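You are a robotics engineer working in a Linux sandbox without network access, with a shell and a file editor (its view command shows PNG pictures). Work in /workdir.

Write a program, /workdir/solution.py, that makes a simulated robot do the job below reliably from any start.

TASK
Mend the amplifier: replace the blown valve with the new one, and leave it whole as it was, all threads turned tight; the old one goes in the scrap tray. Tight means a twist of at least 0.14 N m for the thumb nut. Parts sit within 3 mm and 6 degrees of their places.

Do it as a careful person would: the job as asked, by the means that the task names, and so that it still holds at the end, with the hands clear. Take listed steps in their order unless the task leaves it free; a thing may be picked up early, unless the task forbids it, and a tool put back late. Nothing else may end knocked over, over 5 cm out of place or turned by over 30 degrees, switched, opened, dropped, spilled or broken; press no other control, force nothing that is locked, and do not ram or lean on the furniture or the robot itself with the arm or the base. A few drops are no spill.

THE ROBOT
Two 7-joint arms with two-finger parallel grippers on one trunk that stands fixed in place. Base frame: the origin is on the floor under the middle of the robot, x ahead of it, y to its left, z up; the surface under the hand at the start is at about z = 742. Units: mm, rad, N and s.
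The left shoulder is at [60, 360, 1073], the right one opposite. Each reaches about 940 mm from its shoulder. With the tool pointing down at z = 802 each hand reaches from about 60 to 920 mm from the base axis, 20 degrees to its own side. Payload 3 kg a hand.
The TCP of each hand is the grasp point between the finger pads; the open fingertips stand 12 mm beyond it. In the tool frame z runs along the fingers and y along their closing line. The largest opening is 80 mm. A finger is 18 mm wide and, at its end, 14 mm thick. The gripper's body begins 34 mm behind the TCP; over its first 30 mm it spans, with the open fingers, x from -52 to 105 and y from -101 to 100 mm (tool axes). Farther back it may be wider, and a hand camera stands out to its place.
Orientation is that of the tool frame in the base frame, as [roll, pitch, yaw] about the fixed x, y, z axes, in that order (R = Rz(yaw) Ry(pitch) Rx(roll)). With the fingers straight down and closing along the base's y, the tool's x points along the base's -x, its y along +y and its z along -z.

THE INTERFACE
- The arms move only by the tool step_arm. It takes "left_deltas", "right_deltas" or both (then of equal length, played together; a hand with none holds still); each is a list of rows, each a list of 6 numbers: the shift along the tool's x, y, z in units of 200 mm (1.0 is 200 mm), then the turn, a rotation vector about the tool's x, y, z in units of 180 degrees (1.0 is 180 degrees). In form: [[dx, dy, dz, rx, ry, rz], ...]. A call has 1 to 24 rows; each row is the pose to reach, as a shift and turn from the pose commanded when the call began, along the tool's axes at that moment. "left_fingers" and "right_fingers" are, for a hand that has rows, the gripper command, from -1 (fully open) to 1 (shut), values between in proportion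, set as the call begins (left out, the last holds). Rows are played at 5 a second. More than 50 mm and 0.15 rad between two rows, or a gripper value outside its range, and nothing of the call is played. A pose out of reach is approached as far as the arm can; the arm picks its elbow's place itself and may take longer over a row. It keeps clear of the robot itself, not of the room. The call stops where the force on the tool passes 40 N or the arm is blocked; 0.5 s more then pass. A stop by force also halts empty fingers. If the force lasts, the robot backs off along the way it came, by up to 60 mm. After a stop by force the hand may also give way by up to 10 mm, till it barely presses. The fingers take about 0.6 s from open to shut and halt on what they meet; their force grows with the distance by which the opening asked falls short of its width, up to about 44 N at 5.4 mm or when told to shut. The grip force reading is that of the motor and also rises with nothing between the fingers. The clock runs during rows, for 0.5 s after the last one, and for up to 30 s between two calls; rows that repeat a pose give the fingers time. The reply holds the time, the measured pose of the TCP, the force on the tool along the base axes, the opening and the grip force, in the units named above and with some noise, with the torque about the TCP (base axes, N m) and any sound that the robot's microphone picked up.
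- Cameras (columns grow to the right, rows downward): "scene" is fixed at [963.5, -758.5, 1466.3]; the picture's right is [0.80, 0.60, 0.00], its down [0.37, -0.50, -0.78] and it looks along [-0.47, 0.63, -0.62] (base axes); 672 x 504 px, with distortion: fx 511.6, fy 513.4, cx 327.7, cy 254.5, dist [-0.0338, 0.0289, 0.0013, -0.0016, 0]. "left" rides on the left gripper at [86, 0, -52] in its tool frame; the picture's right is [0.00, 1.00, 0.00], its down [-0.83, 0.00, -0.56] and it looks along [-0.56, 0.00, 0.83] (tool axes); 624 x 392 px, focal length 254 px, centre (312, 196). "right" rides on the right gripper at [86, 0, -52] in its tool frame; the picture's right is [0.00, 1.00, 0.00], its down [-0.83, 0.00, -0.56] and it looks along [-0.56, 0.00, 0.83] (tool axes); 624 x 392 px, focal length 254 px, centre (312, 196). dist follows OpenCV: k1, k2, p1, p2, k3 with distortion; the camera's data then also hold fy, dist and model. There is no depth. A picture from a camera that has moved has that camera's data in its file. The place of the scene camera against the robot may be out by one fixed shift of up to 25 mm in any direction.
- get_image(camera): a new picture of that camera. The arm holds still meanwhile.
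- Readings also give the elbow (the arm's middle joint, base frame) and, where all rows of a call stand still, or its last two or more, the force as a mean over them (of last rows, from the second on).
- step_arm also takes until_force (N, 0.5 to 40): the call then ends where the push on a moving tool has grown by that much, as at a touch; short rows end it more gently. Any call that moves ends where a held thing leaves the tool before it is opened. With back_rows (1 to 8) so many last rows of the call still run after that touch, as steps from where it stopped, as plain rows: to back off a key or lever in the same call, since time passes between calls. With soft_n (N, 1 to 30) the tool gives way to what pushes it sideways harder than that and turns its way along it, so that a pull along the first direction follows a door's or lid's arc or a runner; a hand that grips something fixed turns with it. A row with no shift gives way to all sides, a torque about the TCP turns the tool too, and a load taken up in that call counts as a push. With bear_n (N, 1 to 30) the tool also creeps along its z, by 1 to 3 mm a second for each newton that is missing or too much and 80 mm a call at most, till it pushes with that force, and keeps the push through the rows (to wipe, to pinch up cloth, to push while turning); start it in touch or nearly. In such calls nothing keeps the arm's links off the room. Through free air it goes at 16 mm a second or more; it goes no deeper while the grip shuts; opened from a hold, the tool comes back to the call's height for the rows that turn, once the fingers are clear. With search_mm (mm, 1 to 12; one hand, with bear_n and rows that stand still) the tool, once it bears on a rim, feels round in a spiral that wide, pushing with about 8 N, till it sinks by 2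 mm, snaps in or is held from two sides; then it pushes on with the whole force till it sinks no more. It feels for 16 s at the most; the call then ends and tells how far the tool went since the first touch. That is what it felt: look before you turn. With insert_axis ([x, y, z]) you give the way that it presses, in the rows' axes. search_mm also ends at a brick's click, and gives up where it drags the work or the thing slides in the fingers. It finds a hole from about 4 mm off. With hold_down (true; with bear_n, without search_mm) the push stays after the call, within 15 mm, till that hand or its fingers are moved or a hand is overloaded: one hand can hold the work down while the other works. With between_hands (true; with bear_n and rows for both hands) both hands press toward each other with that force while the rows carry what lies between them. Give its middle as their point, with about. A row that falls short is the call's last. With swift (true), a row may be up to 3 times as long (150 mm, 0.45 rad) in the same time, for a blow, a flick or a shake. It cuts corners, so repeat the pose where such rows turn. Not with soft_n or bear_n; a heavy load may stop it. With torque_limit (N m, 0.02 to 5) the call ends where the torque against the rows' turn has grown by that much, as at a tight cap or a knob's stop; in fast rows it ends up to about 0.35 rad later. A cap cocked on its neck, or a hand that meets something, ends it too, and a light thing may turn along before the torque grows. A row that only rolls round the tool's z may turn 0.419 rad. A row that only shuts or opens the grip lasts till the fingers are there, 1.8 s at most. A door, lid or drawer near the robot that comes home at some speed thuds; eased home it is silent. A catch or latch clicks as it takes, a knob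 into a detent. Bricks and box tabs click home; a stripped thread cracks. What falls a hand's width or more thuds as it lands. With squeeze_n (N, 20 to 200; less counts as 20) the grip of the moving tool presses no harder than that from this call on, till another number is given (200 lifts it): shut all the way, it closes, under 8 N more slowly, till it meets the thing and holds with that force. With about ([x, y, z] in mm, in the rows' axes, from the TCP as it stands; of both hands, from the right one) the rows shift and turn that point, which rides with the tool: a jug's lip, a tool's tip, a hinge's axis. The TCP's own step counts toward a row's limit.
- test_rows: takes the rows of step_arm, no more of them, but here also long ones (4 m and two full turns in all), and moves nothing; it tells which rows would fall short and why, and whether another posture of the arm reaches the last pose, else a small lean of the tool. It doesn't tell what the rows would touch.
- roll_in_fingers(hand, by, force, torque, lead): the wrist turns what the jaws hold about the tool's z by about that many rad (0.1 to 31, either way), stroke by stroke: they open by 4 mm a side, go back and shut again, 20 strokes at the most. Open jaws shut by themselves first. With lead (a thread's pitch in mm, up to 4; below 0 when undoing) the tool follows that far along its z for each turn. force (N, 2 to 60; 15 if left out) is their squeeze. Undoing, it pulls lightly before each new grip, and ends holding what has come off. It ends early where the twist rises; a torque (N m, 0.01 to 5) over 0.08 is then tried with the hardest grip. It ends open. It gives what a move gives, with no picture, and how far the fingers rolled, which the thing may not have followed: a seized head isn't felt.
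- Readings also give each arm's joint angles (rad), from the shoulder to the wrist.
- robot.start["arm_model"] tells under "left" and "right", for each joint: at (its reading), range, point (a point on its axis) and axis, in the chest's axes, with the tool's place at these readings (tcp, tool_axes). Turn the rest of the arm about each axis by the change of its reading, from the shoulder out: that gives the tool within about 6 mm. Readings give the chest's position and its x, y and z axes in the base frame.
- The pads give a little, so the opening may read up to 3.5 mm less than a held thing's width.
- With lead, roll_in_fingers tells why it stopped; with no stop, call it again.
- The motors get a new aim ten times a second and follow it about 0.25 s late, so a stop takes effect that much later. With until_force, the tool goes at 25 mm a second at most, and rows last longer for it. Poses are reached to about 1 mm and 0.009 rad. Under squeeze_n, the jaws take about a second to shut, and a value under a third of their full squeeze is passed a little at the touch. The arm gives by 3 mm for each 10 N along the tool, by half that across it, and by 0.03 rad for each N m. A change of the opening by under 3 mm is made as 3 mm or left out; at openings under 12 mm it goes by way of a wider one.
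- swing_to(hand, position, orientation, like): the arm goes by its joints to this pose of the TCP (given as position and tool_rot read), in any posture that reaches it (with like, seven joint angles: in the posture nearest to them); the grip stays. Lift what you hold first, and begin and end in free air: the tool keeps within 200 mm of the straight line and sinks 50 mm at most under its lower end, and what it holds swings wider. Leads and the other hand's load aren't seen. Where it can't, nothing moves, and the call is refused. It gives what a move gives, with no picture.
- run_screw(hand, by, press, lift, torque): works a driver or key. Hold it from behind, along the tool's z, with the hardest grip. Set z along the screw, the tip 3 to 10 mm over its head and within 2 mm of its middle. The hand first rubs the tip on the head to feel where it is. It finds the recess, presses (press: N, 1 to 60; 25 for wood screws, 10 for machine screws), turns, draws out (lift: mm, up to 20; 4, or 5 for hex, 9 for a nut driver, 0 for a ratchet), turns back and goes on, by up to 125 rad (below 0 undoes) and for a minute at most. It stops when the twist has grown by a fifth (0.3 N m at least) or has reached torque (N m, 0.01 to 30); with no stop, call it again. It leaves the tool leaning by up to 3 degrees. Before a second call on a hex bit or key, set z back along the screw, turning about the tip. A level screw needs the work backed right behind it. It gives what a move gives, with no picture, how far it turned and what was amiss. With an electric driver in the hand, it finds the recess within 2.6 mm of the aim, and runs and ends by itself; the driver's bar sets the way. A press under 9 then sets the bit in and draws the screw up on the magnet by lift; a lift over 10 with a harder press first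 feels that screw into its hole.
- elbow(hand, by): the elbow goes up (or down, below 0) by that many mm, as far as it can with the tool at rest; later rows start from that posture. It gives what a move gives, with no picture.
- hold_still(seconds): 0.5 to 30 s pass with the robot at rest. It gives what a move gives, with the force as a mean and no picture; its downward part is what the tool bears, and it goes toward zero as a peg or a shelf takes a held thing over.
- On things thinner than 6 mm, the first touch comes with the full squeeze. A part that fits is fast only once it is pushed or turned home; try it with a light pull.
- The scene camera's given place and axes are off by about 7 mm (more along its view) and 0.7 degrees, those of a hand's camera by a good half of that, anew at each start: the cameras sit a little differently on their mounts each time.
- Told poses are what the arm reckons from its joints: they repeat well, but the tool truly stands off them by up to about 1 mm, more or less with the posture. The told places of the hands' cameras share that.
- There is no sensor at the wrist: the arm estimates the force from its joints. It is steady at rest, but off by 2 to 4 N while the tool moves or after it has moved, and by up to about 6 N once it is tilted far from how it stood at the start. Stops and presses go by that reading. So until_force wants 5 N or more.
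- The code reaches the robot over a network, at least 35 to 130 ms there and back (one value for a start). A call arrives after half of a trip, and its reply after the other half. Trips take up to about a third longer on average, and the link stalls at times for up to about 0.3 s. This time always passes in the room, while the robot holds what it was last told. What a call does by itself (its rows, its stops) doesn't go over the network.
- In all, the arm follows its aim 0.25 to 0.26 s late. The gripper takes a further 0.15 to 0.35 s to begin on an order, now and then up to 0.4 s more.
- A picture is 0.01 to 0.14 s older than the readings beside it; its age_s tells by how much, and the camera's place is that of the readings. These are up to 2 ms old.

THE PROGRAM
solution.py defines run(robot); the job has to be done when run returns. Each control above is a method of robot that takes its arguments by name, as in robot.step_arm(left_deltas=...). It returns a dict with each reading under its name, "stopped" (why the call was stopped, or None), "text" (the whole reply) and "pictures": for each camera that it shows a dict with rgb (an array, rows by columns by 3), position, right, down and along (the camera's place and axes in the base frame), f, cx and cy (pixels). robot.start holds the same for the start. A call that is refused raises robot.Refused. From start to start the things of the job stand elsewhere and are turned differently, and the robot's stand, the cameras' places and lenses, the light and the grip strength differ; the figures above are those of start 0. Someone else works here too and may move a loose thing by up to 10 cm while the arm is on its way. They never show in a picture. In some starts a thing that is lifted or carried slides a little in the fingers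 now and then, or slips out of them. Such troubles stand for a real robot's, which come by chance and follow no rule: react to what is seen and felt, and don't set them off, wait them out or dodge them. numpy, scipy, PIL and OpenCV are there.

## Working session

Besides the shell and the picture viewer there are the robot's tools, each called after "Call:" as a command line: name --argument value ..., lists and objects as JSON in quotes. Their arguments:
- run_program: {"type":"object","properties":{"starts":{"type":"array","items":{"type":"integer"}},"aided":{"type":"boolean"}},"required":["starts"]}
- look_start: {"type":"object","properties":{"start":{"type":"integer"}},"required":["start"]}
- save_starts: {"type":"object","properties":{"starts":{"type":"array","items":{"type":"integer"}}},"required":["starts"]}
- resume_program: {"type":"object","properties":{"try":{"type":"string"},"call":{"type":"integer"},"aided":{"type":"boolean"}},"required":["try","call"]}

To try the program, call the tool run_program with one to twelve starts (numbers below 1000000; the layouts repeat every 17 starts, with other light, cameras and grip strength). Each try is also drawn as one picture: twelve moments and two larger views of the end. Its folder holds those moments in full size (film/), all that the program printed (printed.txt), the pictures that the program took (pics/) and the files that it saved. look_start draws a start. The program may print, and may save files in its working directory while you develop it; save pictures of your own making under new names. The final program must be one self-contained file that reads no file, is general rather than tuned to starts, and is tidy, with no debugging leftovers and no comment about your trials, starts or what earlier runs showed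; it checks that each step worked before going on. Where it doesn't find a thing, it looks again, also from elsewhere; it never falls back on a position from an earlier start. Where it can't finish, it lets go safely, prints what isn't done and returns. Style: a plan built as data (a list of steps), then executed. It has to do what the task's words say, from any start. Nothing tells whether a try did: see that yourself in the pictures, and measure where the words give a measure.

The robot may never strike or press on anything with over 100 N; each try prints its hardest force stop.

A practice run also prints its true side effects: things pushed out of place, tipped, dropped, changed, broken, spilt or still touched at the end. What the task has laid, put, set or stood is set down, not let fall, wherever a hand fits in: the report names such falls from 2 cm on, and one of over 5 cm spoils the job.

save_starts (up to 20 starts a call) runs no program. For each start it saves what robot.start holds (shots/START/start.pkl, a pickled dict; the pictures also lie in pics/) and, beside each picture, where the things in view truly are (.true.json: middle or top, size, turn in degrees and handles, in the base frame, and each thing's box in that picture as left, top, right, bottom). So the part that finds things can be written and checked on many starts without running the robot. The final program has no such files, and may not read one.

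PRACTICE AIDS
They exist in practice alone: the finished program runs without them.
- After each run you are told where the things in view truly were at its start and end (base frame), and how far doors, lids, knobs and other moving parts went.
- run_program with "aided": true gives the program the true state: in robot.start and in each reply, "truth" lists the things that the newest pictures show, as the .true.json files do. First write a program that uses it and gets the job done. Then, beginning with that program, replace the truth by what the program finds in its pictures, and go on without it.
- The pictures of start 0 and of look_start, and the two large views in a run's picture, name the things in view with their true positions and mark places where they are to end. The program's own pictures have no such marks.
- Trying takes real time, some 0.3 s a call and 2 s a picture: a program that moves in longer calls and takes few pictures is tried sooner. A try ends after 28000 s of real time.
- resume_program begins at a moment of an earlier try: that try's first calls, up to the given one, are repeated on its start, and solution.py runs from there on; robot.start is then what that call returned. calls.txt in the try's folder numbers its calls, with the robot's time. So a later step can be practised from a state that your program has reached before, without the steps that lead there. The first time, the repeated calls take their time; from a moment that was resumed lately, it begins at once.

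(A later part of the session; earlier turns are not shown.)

```bash
cd /workdir; ls; ls src dev runs | head -80; wc -l src/*.py; cat mk.sh
```

```text
dev
mk.sh
pics
runs
shots
solution.py
src
src_v1
start0
summ.py
summ2.py
v
dev:
L.py
b1.py
b2.py
b3.py
b4.py
c1.py
c2.py
ds.py
e1.py
e10.py
e11.py
e12.py
e2.py
e3.py
e4.py
e5.py
e6.py
e7.py
e8.py
e9.py
ed.py
feat.py
fix.pkl
fix2.pkl
geo.py
ik.py
lg.sh
lib0.py
lib1.py
m1.py
m2.py
mont.py
obs.pkl
padfix.pkl
pads.py
show.py
t1.py
t2.py
t3.py
t4.py
t5.py
t6.py
t7.py
x1.py
x2.py
x3.py

runs:
002_start0
004_start6
005_start6
006_start16
007_start16
008_start6
009_start6
010_start6
011_start6
012_start6
013_start0
013_start1
013_start2
013_start3
013_start4
013_start5
013_start6
013_start7
013_start8
014_start10
014_start11
014_start12
014_start13
014_start14
014_start15
014_start16
014_start9
015_start11
016_start11
016_start16
016_start6
  131 src/a_base.py
  462 src/b_see.py
  221 src/c_arm.py
  154 src/d_grips.py
   82 src/dbg.py
   27 src/dbg_watch.py
  293 src/e_work.py
  430 src/f_job.py
 1800 total
#!/bin/bash
# usage: mk.sh [dbg]
cd /workdir
python - "$@" <<'PY'
import sys,glob
s='\n\n'.join(open(f).read().rstrip('\n')+'\n' for f in sorted(glob.glob('src/[a-z]_*.py')))
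if len(sys.argv)>1:
    d=open('src/dbg.py').read().replace("exec(open('/workdir/src/dbg_watch.py').read()) if False else None\n#WATCH",open('src/dbg_watch.py').read())
    s+=d
    for f in sys.argv[2:]: s+='\n'+open(f).read()
open('solution.py','w').write(s)
compile(s,'solution.py','exec')
PY
```

```bash
cd /workdir; cat src/a_base.py src/b_see.py
```

```text
"""Replace the blown valve of the amplifier and put the amplifier together again.

Units are mm, rad, N and s in the robot's base frame. The steps of the job are listed in PLAN at the end of the file.
"""
import copy
import itertools
import math
import re
from collections import namedtuple

import cv2
import numpy as np
from scipy.ndimage import map_coordinates
from scipy.optimize import least_squares
from scipy.spatial.transform import Rotation

X, Y, Z = np.eye(3)
FLAT = np.array([1.0, 1.0, 0.0])
UPRIGHT, LYING, UPSIDE_DOWN = 0.0, math.pi / 2, math.pi
FITTED, HELD, RESTING, LOST = "fitted", "held", "resting", "lost"

# Heights of the working surfaces, and one that clears the other things on the bench.
TABLE, MAT, BOARD, TALLEST = 740.0, 742.0, 750.0, 855.0

# The amplifier. Its frame lies under the socket, with x along the cage's strap and the front towards -y.
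DECK, SEATED, STRAP, NUT_TOP, CAGE_TOP = 795.5, 797.0, 887.0, 900.0, 904.0
POST = 62.0
KEY_MARK = np.array([0.0, -32.8, DECK])

# The loose parts. Places on a valve are measured along it from the tip of its spigot.
NUT_HEIGHT, NUT_WIDTH, CAGE_HEIGHT, CAGE_WIDTH, VALVE_LENGTH = 13.0, 22.0, 96.0, 46.0, 89.0
BASE_RADIUS, GLASS_RADIUS, BASE_FROM, BASE_TO = 16.0, 14.5, 14.0, 34.0

# Things on the amplifier to keep clear of, as blocks: the middle of the top, and half the length and the width.
AMP_BLOCKS = [([-52, 0, DECK], [140, 70]), ([0, -77, 780], [88, 8]), ([-99, -41, 849], [12, 12]),
              ([-95, 42, 846], [11, 11]), ([-152, 0, 858], [34, 62]),
              ([POST, 0, 894], [6, 6]), ([-POST, 0, 894], [6, 6])]
VALVE_BLOCKS = [([0, 0, SEATED + VALVE_LENGTH], [16, 16])]
CAGE_BLOCKS = [([0, 0, CAGE_TOP], [23, 23]), ([0, 0, STRAP], [73, 10])]


class Trouble(Exception):
    """A step did not work out, and has to be taken again."""


# ---------------------------------------------------------------------------------------------------- geometry

def turn(vector):
    return Rotation.from_rotvec(vector).as_matrix()


def turn_of(matrix):
    return Rotation.from_matrix(matrix).as_rotvec()


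def norm(vector):
    return np.linalg.norm(vector, axis=-1)


def unit(vector):
    return np.asarray(vector, float) / max(np.linalg.norm(vector), 1e-9)


def wrap(angle):
    return (angle + math.pi) % math.tau - math.pi


def heading(angle):
    return np.array([math.cos(angle), math.sin(angle), 0.0])


def bearing(vector):
    return math.atan2(vector[1], vector[0])


def level(point, z):
    return np.asarray(point, float) * FLAT + Z * z


def down(yaw, lean=0.0):
    """Tool axes with the fingers down and the camera looking towards yaw. A lean takes the wrist back from there."""
    return turn(Z * yaw) @ turn(-Y * lean) @ np.diag([-1.0, 1.0, -1.0])


def grid(centre, half, cell, yaw=0.0):
    """Level points round a centre; the first index runs along yaw."""
    a, b = (np.arange(-round(h / cell), round(h / cell) + 1) * cell for h in np.broadcast_to(half, 2))
    return centre + a[:, None, None] * heading(yaw) + b[None, :, None] * heading(yaw + math.pi / 2)


def ramp(value, zero, one):
    return np.clip((value - zero) / (one - zero), 0, 1).astype(np.float32)


class Place:
    """Where a thing is, how it is turned about the vertical, and how far its top is tilted that way."""

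    def __init__(self, point, yaw=0.0, tilt=UPRIGHT):
        self.point, self.yaw, self.tilt = np.asarray(point, float), float(yaw), tilt
        self.axes = np.array([heading(yaw), heading(yaw + math.pi / 2), Z])

    def __call__(self, local):
        return self.point + np.asarray(local, float) @ self.axes

    def local(self, point):
        return (np.asarray(point, float) - self.point) @ self.axes.T

    def axis(self):
        return self.axes[0] * math.sin(self.tilt) + Z * math.cos(self.tilt)

    def apart(self, points):
        return norm((points - self.point) * FLAT)

    def blocks(self, blocks):
        return [Block(self(top), self.yaw, half, DECK if top[2] > DECK else TABLE) for top, half in blocks]


class Block(Place):
    """An upright box, given by the middle of its top."""

    def __init__(self, top, yaw, half, foot=TABLE):
        super().__init__(top, yaw)
        self.half, self.foot = np.asarray(half, float), foot

    def depth(self, points):
        """How far inside its sides the points lie."""
        return (self.half - np.abs(self.local(points)[..., :2])).min(-1)

    def corners(self, margin=0.0):
        x, y = self.half + margin
        return self(list(itertools.product((-x, x), (-y, y), (margin, self.foot - self.point[2]))))
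# ---------------------------------------------------------------------------------------------------- pictures

class Camera:
    """A pinhole camera. fix is the shift and the turn, in its own axes, from its told place to its true one."""

    def __init__(self, data, fix):
        u, _, vt = np.linalg.svd(np.array([data["right"], data["down"], data["along"]], float).T)
        self.data = data
        self.axes = u @ vt @ turn(fix[3:])
        self.point = np.asarray(data["position"], float) + u @ vt @ fix[:3]
        self.focal, self.centre = data["f"], np.array([data["cx"], data["cy"]]) - 0.5

    def pixel(self, points):
        seen = (np.asarray(points, float) - self.point) @ self.axes
        return seen[..., :2] / np.maximum(seen[..., 2:], 1e-3) * self.focal + self.centre

    def ray(self, pixel):
        return self.axes @ np.append((pixel - self.centre) / self.focal, 1.0)

    def slide(self, point, z):
        """The point at height z that shows in the same place of the picture."""
        return self.point + (point - self.point) * (z - self.point[2]) / (point[2] - self.point[2])

    def sample(self, image, points):
        pixel = np.clip(self.pixel(points), -9, 9999).astype(np.float32)
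        return cv2.remap(image, pixel[..., 0], pixel[..., 1], cv2.INTER_LINEAR)


class View(Camera):
    """A picture, with maps (0 to 1) of the materials that it shows. gain takes out the camera's colour cast."""

    def __init__(self, data, fix, gain=1.0):
        super().__init__(data, fix)
        self.rgb = (data["rgb"] * gain).astype(np.float32)
        self.light = self.rgb.mean(2)
        r, g, b = cv2.split(np.log(cv2.GaussianBlur(self.rgb, (0, 0), 0.8) + 4))
        warm, yellow = r - g, g - b
        self.open = np.ones_like(self.light)
        self.open[int(self.centre[1] + 0.21 * self.focal):] = 0  # the rows that the hand's own fingers stand in
        self.green = self.open * ramp(warm, -0.15, -0.3) * ramp(yellow, 0.1, 0.2)
        self.red = self.open * ramp(warm - yellow, 0.3, 0.5)
        self.plywood = self.open * ramp(yellow - warm, 0.02, 0.1) * ramp(warm, 0.04, 0.12) * ramp(yellow, 0.22, 0.32)
        self.table = self.open * ramp(np.hypot(warm - 0.35, (yellow - 0.32) * 0.8), 0.2, 0.14)
        self.bare = np.max([self.green, self.plywood, self.table], 0)
        self.brass = ramp(yellow - warm, 0.33, 0.55) * ramp(warm, 0.0, 0.15)
        self.grey = ramp(np.hypot(warm - 0.03, yellow - 0.07), 0.4, 0.14)
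        self.steel = self.open * self.grey
        self.dark = self.steel * ramp(self.light / np.median(self.light), 1.5, 0.95)

    def shows(self, material, points):
        points = np.asarray(points, float)
        return self.sample(getattr(self, material), points.reshape(len(points), -1, 3)).reshape(points.shape[:-1])

    def blank(self, material, corners):
        """Wipe the body with these corners out of a material's map."""
        if np.all((corners - self.point) @ self.axes[:, 2] > 10):
            cv2.fillConvexPoly(getattr(self, material), cv2.convexHull(self.pixel(corners).astype(np.int32)), 0)

    def balance(self):
        """The gain that gives the green mat its usual colour."""
        mat = self.rgb[self.green > 0.9]
        if len(mat) < 3000:
            return 1.0
        r, g, b = np.median(mat, 0) + 4
        return np.clip([math.exp(-0.48) * g / r, 1.0, math.exp(-0.37) * g / b], 0.85, 1.18)


def read(image, pixels):
    return map_coordinates(image, [pixels[..., 1], pixels[..., 0]], order=1, mode="nearest")


def likeness(patch, pattern, mask=None):
    score = cv2.matchTemplate(patch, pattern, cv2.TM_CCOEFF_NORMED, mask=mask)
    return np.where(np.abs(score) <= 1.01, score, 0)


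def summit(score):
    """Where a map is highest, in cells from its middle, and its value there."""
    i, j = np.unravel_index(score.argmax(), score.shape)
    if not (0 < i < score.shape[0] - 1 and 0 < j < score.shape[1] - 1):
        return np.zeros(3), 0.0
    di, dj = ((a - c) / (2 * (a - 2 * b + c) - 1e-9) for a, b, c in (score[i - 1:i + 2, j], score[i, j - 1:j + 2]))
    return np.array([i + di - score.shape[0] // 2, j + dj - score.shape[1] // 2, 0.0]), float(score[i, j])


def best(fits):
    """The pair (place, score) with the highest score."""
    return max(fits, key=lambda fit: fit[1])


def find_mark(view, place, mark, reach, cell=0.25, image=None):
    """Look round place for a mark (radius, drawing) on a level face. Gives its place and the correlation."""
    radius, drawing = mark
    x, y, _ = np.moveaxis(grid(0, radius, cell), -1, 0)
    blur = 0.7 * norm(place.point - view.point) / view.focal / cell
    pattern = cv2.GaussianBlur(drawing(x, y).astype(np.float32), (0, 0), blur)
    patch = view.sample(view.light if image is None else image,
                        grid(place.point, round(radius / cell) * cell + reach, cell, place.yaw))
    shift, score = summit(likeness(patch, pattern, (np.hypot(x, y) <= radius).astype(np.float32)))
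    return Place(place(shift * cell), place.yaw), score


DOTS = np.array([0 * X] + [13.0 * heading(math.pi / 8 + k * math.pi / 4) for k in range(8)])
ONE_DOT = 4.5, lambda x, y: np.hypot(x, y) > 2.25
ALL_DOTS = 19.0, lambda x, y: sum(np.hypot(x - a, y - b) < 2.25 for a, b, _ in DOTS) == 0
NEAR_DOTS = 13.0, lambda x, y: ALL_DOTS[1](x - 6, y)
NUT_HOLE = 8.0, lambda x, y: np.hypot(x, y) > 3.0
TRIANGLE = 11.0, lambda x, y: (y > -3.67) & (np.abs(x) < (7.33 - y) / 2)


def nut_shape(x, y, z):
    return (np.abs(z) < NUT_HEIGHT / 2) & (np.hypot(x, y) < np.where(z > -2.5, 11, 7.5))


def valve_shape(x, y, z, dome=0.8):
    along, out = z + VALVE_LENGTH / 2, np.hypot(x, y)
    glass = np.hypot(np.maximum(along - (VALVE_LENGTH - GLASS_RADIUS), 0), out) < GLASS_RADIUS
    return np.max([0.6 * ((along > 2) & (along <= BASE_FROM) & (out < 9)),
                   1.0 * ((along > BASE_FROM) & (along <= BASE_TO) & (out < BASE_RADIUS)),
                   0.3 * ((along > BASE_TO) & glass),
                   0.9 * ((along > 39) & (along < 70) & (out < 8)),
                   dome * ((along > 73) & glass)], 0)


def cage_shape(x, y, z):
    under, inside = CAGE_HEIGHT / 2 - z, (np.abs(z) < CAGE_HEIGHT / 2) & (np.hypot(x, y) < CAGE_WIDTH / 2)
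    strap = (np.abs(under - 19) < 4.5) & (np.abs(x) < 10) & (np.abs(y) < 73)
    return np.maximum(inside * np.where(under < 22, 1.0, 0.5), strap)


def tray_shape(x, y, z):
    return np.hypot(np.maximum(np.abs(x) - 50, 0), np.maximum(np.abs(y) - 32.5, 0)) < 10


# A kind of loose thing: the material map that shows it, its half sizes, the radius of the room that it needs, its
# density in that map, and the ways that it can rest, each a tilt with the range of turns that look different.
Kind = namedtuple("Kind", "name material half room shape stances")
NUT = Kind("thumb nut", "brass", (11, 11, 6.5), 17, nut_shape, [(UPRIGHT, 0), (UPSIDE_DOWN, 0), (LYING, 360)])
NEW_VALVE = Kind("new valve", "dark", (16, 16, 44.5), 45, valve_shape, [(LYING, 360)])
OLD_VALVE = NEW_VALVE._replace(name="blown valve", shape=lambda x, y, z: valve_shape(x, y, z, 0.0))
CAGE = Kind("cage", "steel", (23, 73, 48), 28, cage_shape, [(UPRIGHT, 180), (LYING, 360)])
TRAY = Kind("scrap tray", "red", (60, 42.5, 12), 70, tray_shape, [(UPRIGHT, 180)])


def half_sizes(kind, tilt):
    return np.array(kind.half[::-1] if abs(tilt - LYING) < 0.7 else kind.half)


def find_solid(views, kind, place, reach, cell):
    """Shift place, by up to reach, to where the part's outline fits the views best. Also gives the correlation."""
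    half, scores = half_sizes(kind, place.tilt), []
    for view in views:
        slant = place.local(view.point)
        slant = slant / slant[2]
        size = np.round((half[:2] + np.abs(slant[:2]) * half[2] + 6) / cell) * cell
        layers = grid(0, size, cell) + slant * half[2] * np.linspace(-0.98, 0.98, 13)[:, None, None, None]
        pattern = kind.shape(*np.moveaxis(layers @ turn(Y * place.tilt), -1, 0)).max(0).astype(np.float32)
        patch = view.shows(kind.material, grid(place.point, size + round(reach / cell) * cell, cell, place.yaw))
        scores.append(likeness(patch, cv2.GaussianBlur(pattern, (0, 0), 1.0)))
    shift, score = summit(np.sort(scores, 0)[len(views) // 3:].mean(0))  # something may hide it in one view of three
    return Place(place(shift * cell), place.yaw, place.tilt), score


def fit_part(views, kind, point, floor, raised=(0.0,)):
    """The part's middle and stance near point, resting on floor or so much over it. Also gives the correlation."""
    cell, fits = min(kind.half[0] / 8, 2.0), []
    for (tilt, spread), up in itertools.product(kind.stances, raised):
        middle = level(point, floor + up + half_sizes(kind, tilt)[2])
        rough, _ = best(find_solid(views, kind, Place(middle, yaw, tilt), 15 * cell, cell)
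                        for yaw in np.radians(range(0, spread + 1, 12)))
        place, score = best(find_solid(views, kind, Place(rough.point, rough.yaw + more, tilt), 3 * cell, cell / 2)
                            for more in np.radians(range(-10, 11, 2) if spread else [0]))
        fits.append((place, score - 0.002 * up))
    return best(fits)


def peaks(image, radius, count):
    """The cells of the strongest blobs of about this radius."""
    image = cv2.GaussianBlur(image, (0, 0), radius / 1.5)
    for _ in range(count):
        cell = np.unravel_index(image.argmax(), image.shape)
        if image[cell] < 0.15:
            return
        yield cell
        cv2.circle(image, (int(cell[1]), int(cell[0])), int(2 * radius), 0, -1)


def pad_edges():
    """Points on the outline of the two open finger pads in the tool frame, with each edge's direction and outer side."""
    near, far, root, tip, back = 7.1, -12.7, -3.4, 11.1, 51.0
    edges = (([near, 44, tip], [near, back - 1.5, tip], Z), ([near, back, tip - 3], [near, back, root + 3], Y),
             ([near - 3, back, root], [far + 3, back, root], Y), ([far, back - 1.5, root], [far, 44, root], -X))
    rows = []
    for side in (1, -1):
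        for edge in edges:
            a, b, outward = np.array(edge) * [1, side, 1]
            rows += [(a + (b - a) * t, unit(b - a), outward) for t in np.linspace(0, 1, 6)]
    return np.moveaxis(np.array(rows), 1, 0)


class PadFit:
    """What a picture of the open fingers tells about the place of the hand's camera."""

    def __init__(self, mount):
        self.mount = mount
        self.points, along, outward = pad_edges()
        view = View(mount, np.zeros(6))
        middle = view.pixel(self.points)
        tangent = view.pixel(self.points + along) - middle
        across = tangent[:, ::-1] * [1, -1] / norm(tangent)[:, None]
        self.across = across * np.sign(((view.pixel(self.points + outward) - middle) * across).sum(1))[:, None]
        shift, image = np.zeros(3), np.log(view.light + 8)
        for span, step, gap in ((16, 1.0, 2.5), (1, 0.25, 1.5)):
            line = np.arange(-span, span + step / 2, step)
            shifts = shift + np.stack(np.meshgrid(line, line, line), -1).reshape(-1, 3)
            pixels, side = view.pixel(self.points[::2] - (shifts @ view.axes.T)[:, None]), self.across[::2] * gap
            score = np.clip(read(image, pixels + side) - read(image, pixels - side), -0.3, 0.6).mean(1)
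            shift = shifts[score.argmax()]
        self.score, self.fix = score.max(), np.r_[shift, 0, 0, 0]
        pixels, steps = view.pixel(self.points - view.axes @ shift), np.arange(-3.5, 3.6, 0.25)
        profile = read(view.light, pixels[:, None] + steps[:, None] * self.across[:, None])
        rise = np.maximum(np.diff(profile), 0) ** 2
        self.pixels = pixels + self.across * (rise @ (steps[1:] - 0.125) / (rise.sum(1) + 1e-9))[:, None]
        self.clear = profile[:, -1] > profile[:, 0] * 1.3
        self.fix = least_squares(self.misfit, self.fix, loss="soft_l1", x_scale="jac").x

    def misfit(self, fix):
        off = ((Camera(self.mount, fix).pixel(self.points) - self.pixels) * self.across).sum(1)
        return np.r_[off * self.clear / 1.2, fix / [4, 4, 4, 0.006, 0.006, 0.006]]


def find_amp(view):
    """The amplifier's rough place, from its brass posts, grey deck, dark transformers and key mark; or None."""
    cell, margin, centre, half = 3.0, 70, np.array([760.0, view.point[1], 0.0]), np.array([240.0, 450.0])

    def layer(image, z):
        return view.sample(image, grid(level(centre, z), half + margin * cell, cell))

    posts = np.mean([layer(view.brass, z) for z in (820, 835, 850, 865)], 0)
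    posts -= cv2.blur(posts, (13, 13))
    clues = [(posts, 2.0, [(POST, 0), (-POST, 0)]),
             (layer(view.grey, DECK), 1.0, [(x, -56) for x in (-50, -10, 30, 72)] + [(72, -20), (-30, -30)]),
             (layer(view.dark, 845), 0.5, [(-150, 25), (-150, -35)]),
             (layer(view.grey, DECK), -0.5, [(105, -50), (105, 0), (105, 40)])]
    found = []
    for yaw in np.radians(np.arange(-180, 1, 3)):
        total = 0
        for image, weight, spots in clues:
            for spot in spots:
                i, j = margin + np.round(turn(Z * yaw)[:2, :2] @ spot / cell).astype(int)
                total = total + weight / len(spots) * image[i:i - 2 * margin, j:j - 2 * margin]
        cells = np.unravel_index(total.argmax(), total.shape)
        found.append((total.max(), Place(centre + np.r_[np.array(cells) * cell - half, 0], yaw)))
    for score, amp in sorted(found, key=lambda item: -item[0])[:5]:
        mark, match = find_mark(view, Place(amp(KEY_MARK), amp.yaw), TRIANGLE, 20, 0.5)
        if score > 1.2 and match > 0.65:
            turned = [Place(Place(mark.point, amp.yaw + more)(-KEY_MARK), amp.yaw + more)
                      for more in np.radians(np.arange(-12, 12.1, 0.5))]
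            shafts = np.array([[side * POST, 0, z] for side in (1, -1) for z in range(805, 880, 5)])
            brass = cv2.GaussianBlur(view.brass, (0, 0), 2)
            return max(turned, key=lambda place: read(brass, view.pixel(place(shafts))).mean())
    return None


def find_dots(view, place, reach):
    """The dots on the cage's top near place, allowing for a camera that is nearer or farther than told."""
    return best(find_mark(view, Place(view.slide(place.point, place.point[2] + up), place.yaw), ALL_DOTS, reach, 0.5)
                for up in (0, -4, 4))


def amp_sightings(view, amp):
    """Pairs of a point of the closed amplifier and its pixel."""
    top, score = find_dots(view, Place(amp(Z * CAGE_TOP), amp.yaw), 16)
    if score < 0.7:
        return []
    marks = [(dot + Z * CAGE_TOP, ONE_DOT, 2, 0.75, view.light) for dot in DOTS]
    marks += [(X * side * POST + Z * NUT_TOP, NUT_HOLE, 8, 0.9, view.rgb[..., 0].copy()) for side in (1, -1)]
    marks += [(KEY_MARK, TRIANGLE, 8, 0.8, view.light)]
    pairs = []
    for point, mark, reach, least, image in marks:
        place, score = find_mark(view, Place(top(point - Z * CAGE_TOP), amp.yaw), mark, reach, image=image)
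        if score > least:
            pairs.append((point, view.pixel(place.point)))
    return pairs


def fit_amp(sightings, amp, pads):
    """Fit the amplifier's place and the camera's fix to [(picture, pairs)]. Also gives the misfit in pixels."""
    def misfit(x):
        place = Place([x[6], x[7], 0], x[8])
        off = [Camera(data, x[:6]).pixel(place([p for p, _ in pairs])) - [q for _, q in pairs]
               for data, pairs in sightings if pairs]
        return np.r_[np.concatenate(off).ravel() / 0.4, pads.misfit(x[:6])]

    fit = least_squares(misfit, np.r_[pads.fix, amp.point[:2], amp.yaw], loss="soft_l1", x_scale="jac")
    count = 2 * sum(len(pairs) for _, pairs in sightings)
    return Place([*fit.x[6:8], 0], fit.x[8]), fit.x[:6], 0.4 * math.sqrt(np.mean(fit.fun[:count] ** 2))


def fit_nut(view, point):
    """The top of an upright nut near point. On one that is upside down, the hole stands out further from the rim."""
    outline, score = find_solid([view], NUT, Place(point - Z * NUT_HEIGHT / 2), 15, 1.0)
    top = Place(outline(Z * NUT_HEIGHT / 2))
    hole, match = find_mark(view, top, NUT_HOLE, 5, image=view.rgb[..., 0].copy())
    beyond = view.slide(top.point + Z * 4, top.point[2]) - top.point
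    hole.beyond = (hole.point - top.point) @ beyond / (beyond @ beyond)
    return hole, match if score > 0.5 and hole.beyond < 0.55 else 0.0


def fit_cage(view, point):
    """The cage's top near point, turned along its strap one way or the other."""
    top, score = best(find_mark(view, Place(point, yaw), ALL_DOTS, 30, 0.5) for yaw in np.radians(range(0, 45, 5)))
    arm = np.array([[x, y, STRAP - CAGE_TOP] for x in (-54, -46, -38, 38, 46, 54) for y in (-5, 0, 5)])
    beside = np.array([[x, y, STRAP - CAGE_TOP] for x in (-66, -54, 54, 66) for y in (-14, 14)])
    grey = cv2.GaussianBlur(view.grey, (0, 0), 1.5)
    turned = [Place(top.point, top.yaw + k * math.pi / 4 + more)
              for k in range(4) for more in np.radians(np.arange(-5, 5.1, 0.5))]
    return max(turned, key=lambda place: read(grey, view.pixel(place(arm))).mean()
               - read(grey, view.pixel(place(beside))).mean()), score


def fit_held_cage(view, top):
    """How far the cage's top stands above and is turned from top. The fingers centre it, but let it slide and turn."""
    dots, score = find_mark(view, Place(top(-6 * X), top.yaw), NEAR_DOTS, 18, 0.5)
    if score < 0.55:
        raise Trouble("I cannot make out the cage in the fingers")
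    camera, seen = top.local(view.point), top.local(dots.point)
    above = camera[2] * (seen[0] + 6) / (seen[0] - camera[0])
    middle = view.slide(dots.point, top.point[2] + above) + 6 * top.axes[0]
    sides = np.array([[[x, side * (10 + out), STRAP - CAGE_TOP] for x in range(-68, -44) for side in (1, -1)]
                      for out in (-0.6, 0.6)])
    turns = np.radians(np.arange(-10, 10.1, 0.1))
    steps = [norm(np.diff(np.log(view.sample(view.rgb, Place(middle, top.yaw + more)(sides)) + 10), axis=0))
             for more in turns]
    sharpness = np.convolve(np.sqrt(steps).mean((1, 2)), np.hanning(9), "same")
    return np.array([above, turns[sharpness.argmax()]])


class Landmarks:
    """Patches of the amplifier's deck from one picture, by which later pictures tell how far it has moved."""

    SPOTS = np.array([KEY_MARK, [80, -62, DECK], [12, -70, DECK], [-28, -70, DECK], [-70, -70, DECK],
                      [-125, -55, DECK], [-180, -62, DECK]])
    HALF, CELL = 13, 0.5

    def __init__(self, view, amp):
        self.patches = [view.sample(view.light, grid(amp(spot), self.HALF, self.CELL, amp.yaw)) for spot in self.SPOTS]

    def follow(self, view, amp, reach=9):
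        """The amplifier's place now, or None if it is not near amp."""
        pairs = []
        for spot, patch in zip(self.SPOTS, self.patches):
            area = view.sample(view.light, grid(amp(spot), self.HALF + reach, self.CELL, amp.yaw))
            shift, score = summit(likeness(area, patch))
            if score > 0.8:
                pairs.append((spot, amp(spot + shift * self.CELL)))
        if len(pairs) < 3:
            return None
        spots, seen = np.moveaxis(np.array(pairs), 1, 0)
        fit = least_squares(lambda x: (Place([x[0], x[1], 0], x[2])(spots) - seen)[:, :2].ravel(),
                            np.r_[amp.point[:2], amp.yaw], loss="cauchy", f_scale=0.3, x_scale="jac")
        return Place([*fit.x[:2], 0], fit.x[2]) if np.median(np.abs(fit.fun)) < 0.5 else None


class Stripe:
    """The white stripe on the base of a valve whose spigot is near tip and whose top lies along axis."""

    def __init__(self, view, tip, axis):
        towards = view.point - tip - axis * ((view.point - tip) @ axis)
        front, across = unit(towards), np.cross(axis, unit(towards))
        image = np.log(cv2.GaussianBlur(view.light, (0, 0), 0.6) + 10)

        def skin(angle, along, aside, radius=BASE_RADIUS):
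            out = np.cos(angle)[..., None] * front + np.sin(angle)[..., None] * across
            return read(image, view.pixel(tip + axis * along[..., None] + across * aside[..., None] + radius * out))

        edge = math.acos(BASE_RADIUS / norm(towards))
        asides = np.arange(-5, 5.01, 0.1)
        aside, along, angle = np.meshgrid(asides, np.arange(18.0, 30.1), [-edge, edge], indexing="ij")
        step = skin(angle, along, aside, BASE_RADIUS + 0.8) - skin(angle, along, aside, BASE_RADIUS - 0.8)
        self.aside = asides[(np.median(step, 1).sum(1) - 0.08 * asides ** 2).argmax()]

        angles, alongs = np.radians(np.arange(-88, 89.0)), np.arange(4, 44.1, 0.5)
        angle, along = np.meshgrid(angles, alongs, indexing="ij")
        flat = skin(angle, along, np.array(self.aside))
        ridge = flat[16:-16] - np.maximum(flat[:-32], flat[32:])
        ridge = cv2.blur(ridge, (1, 7))
        line = np.sort(np.lib.stride_tricks.sliding_window_view(ridge, 27, axis=1), axis=2)[..., :20].mean(2)
        i, j = np.unravel_index(line.argmax(), line.shape)
        self.score = float(line[i, j])
        near = slice(max(i - 8, 0), i + 9)
        weight = np.maximum(line[near, j] - self.score / 2, 1e-9)
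        self.angle = float(angles[16:-16][near] @ weight / weight.sum())
        self.direction = math.cos(self.angle) * front + math.sin(self.angle) * across
        weight = np.maximum(line[i] - self.score * 0.7, 1e-9)
        self.along = float(alongs[13:-13] @ weight / weight.sum()) - (BASE_FROM + BASE_TO) / 2
        self.offset = across * self.aside


class Bench:
    """The mat, the job board on it, the leaflets behind it, and the bare surfaces that the first pictures show."""

    CELL, MIDDLE, HALF = 3.0, np.array([540.0, -150.0, 0.0]), np.array([360.0, 840.0])

    def __init__(self, views, chassis):
        self.views = views
        self.points = grid(self.MIDDLE, self.HALF, self.CELL)
        self.mat = self.sheet(self.seen("green", level(self.points, MAT)), 150, MAT)
        if self.mat is None or self.mat.half.min() < 100:
            raise Trouble("I cannot see the mat")
        plywood = self.seen("plywood", level(self.points, BOARD)) & (self.mat.depth(self.points) > 3)
        self.board = self.sheet(plywood, 1500, BOARD)
        self.back = self.mat.corners()[:, 0].max()
        ys, beside = np.arange(-900.0, 900.0, 5.0), chassis.corners()[:, 1]
        hidden = ys[~self.seen("table", [[self.back + 30, y, TABLE] for y in ys])]
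        self.gap = (min(hidden[hidden < beside.min() - 5].max(initial=-900) + 15, beside.min()),
                    max(hidden[hidden > beside.max() + 5].min(initial=900) - 15, beside.max()))

    def seen(self, material, points, views=None):
        return np.max([view.shows(material, points) for view in views or self.views], 0) > 0.5

    def sheet(self, mask, least, z):
        """The rectangle round the blobs of mask that have at least so many cells; or None."""
        mask = cv2.morphologyEx(mask.astype(np.uint8), cv2.MORPH_OPEN, np.ones((5, 5), np.uint8))
        _, labels, stats, _ = cv2.connectedComponentsWithStats(mask, connectivity=4)
        points = self.points[(mask > 0) & (stats[labels, cv2.CC_STAT_AREA] >= least)]
        if len(points) == 0:
            return None
        middle, size, angle = cv2.minAreaRect(points[:, :2].astype(np.float32))
        return Block([*middle, z], math.radians(angle), np.array(size) / 2)

    def height(self, points):
        on_board = self.board is not None and self.board.depth(points) > 0
        return np.where(on_board, BOARD, np.where(self.mat.depth(points) > 0, MAT, TABLE))

    def room(self):
        """For each cell: how far it is to the edge of its own bare surface, and to anything that is not bare."""
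        height = self.height(self.points)
        bare = [self.seen(material, level(self.points, z)) & (height == z)
                for material, z in (("table", TABLE), ("green", MAT), ("plywood", BOARD))]
        whole = cv2.morphologyEx(np.any(bare, 0).astype(np.uint8), cv2.MORPH_CLOSE, np.ones((5, 5), np.uint8))
        reach = [cv2.distanceTransform(np.pad(mask.astype(np.uint8), 1), cv2.DIST_L2, 5)[1:-1, 1:-1] * self.CELL
                 for mask in bare + [whole]]
        return np.max(reach[:3], 0), reach[3]

    def empty(self, points, views):
        """Whether bare surface shows behind each point, or it is higher than the things that may stand there."""
        highest = np.where(self.mat.depth(points) > -10, BOARD + 2 * BASE_RADIUS + 3, TALLEST)
        return self.seen("bare", points, views) | (points[..., 2] > highest)

    def before_leaflets(self, points):
        """Whether each point keeps clear of the leaflets, which lean back from just behind the mat."""
        x, y, z = np.moveaxis(points, -1, 0)
        return (x < self.back + 0.45 * (z - TABLE)) | ((self.gap[0] < y) & (y < self.gap[1])) | (z > 1020)

    def lay(self, place):
        """The place of a lying valve, sloping as the surfaces under it make it."""
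        along = np.arange(BASE_FROM, VALVE_LENGTH - GLASS_RADIUS)
        least = np.where(along <= BASE_TO, 0, GLASS_RADIUS - BASE_RADIUS) - self.height(place.point)
        along, slopes = along - VALVE_LENGTH / 2, np.linspace(-0.3, 0.3, 61)
        rests = (least + self.height(place(np.outer(along, X))) - slopes[:, None] * along).max(1)
        return Place(place(Z * rests.min()), place.yaw, LYING - math.atan(slopes[rests.argmin()]))
```

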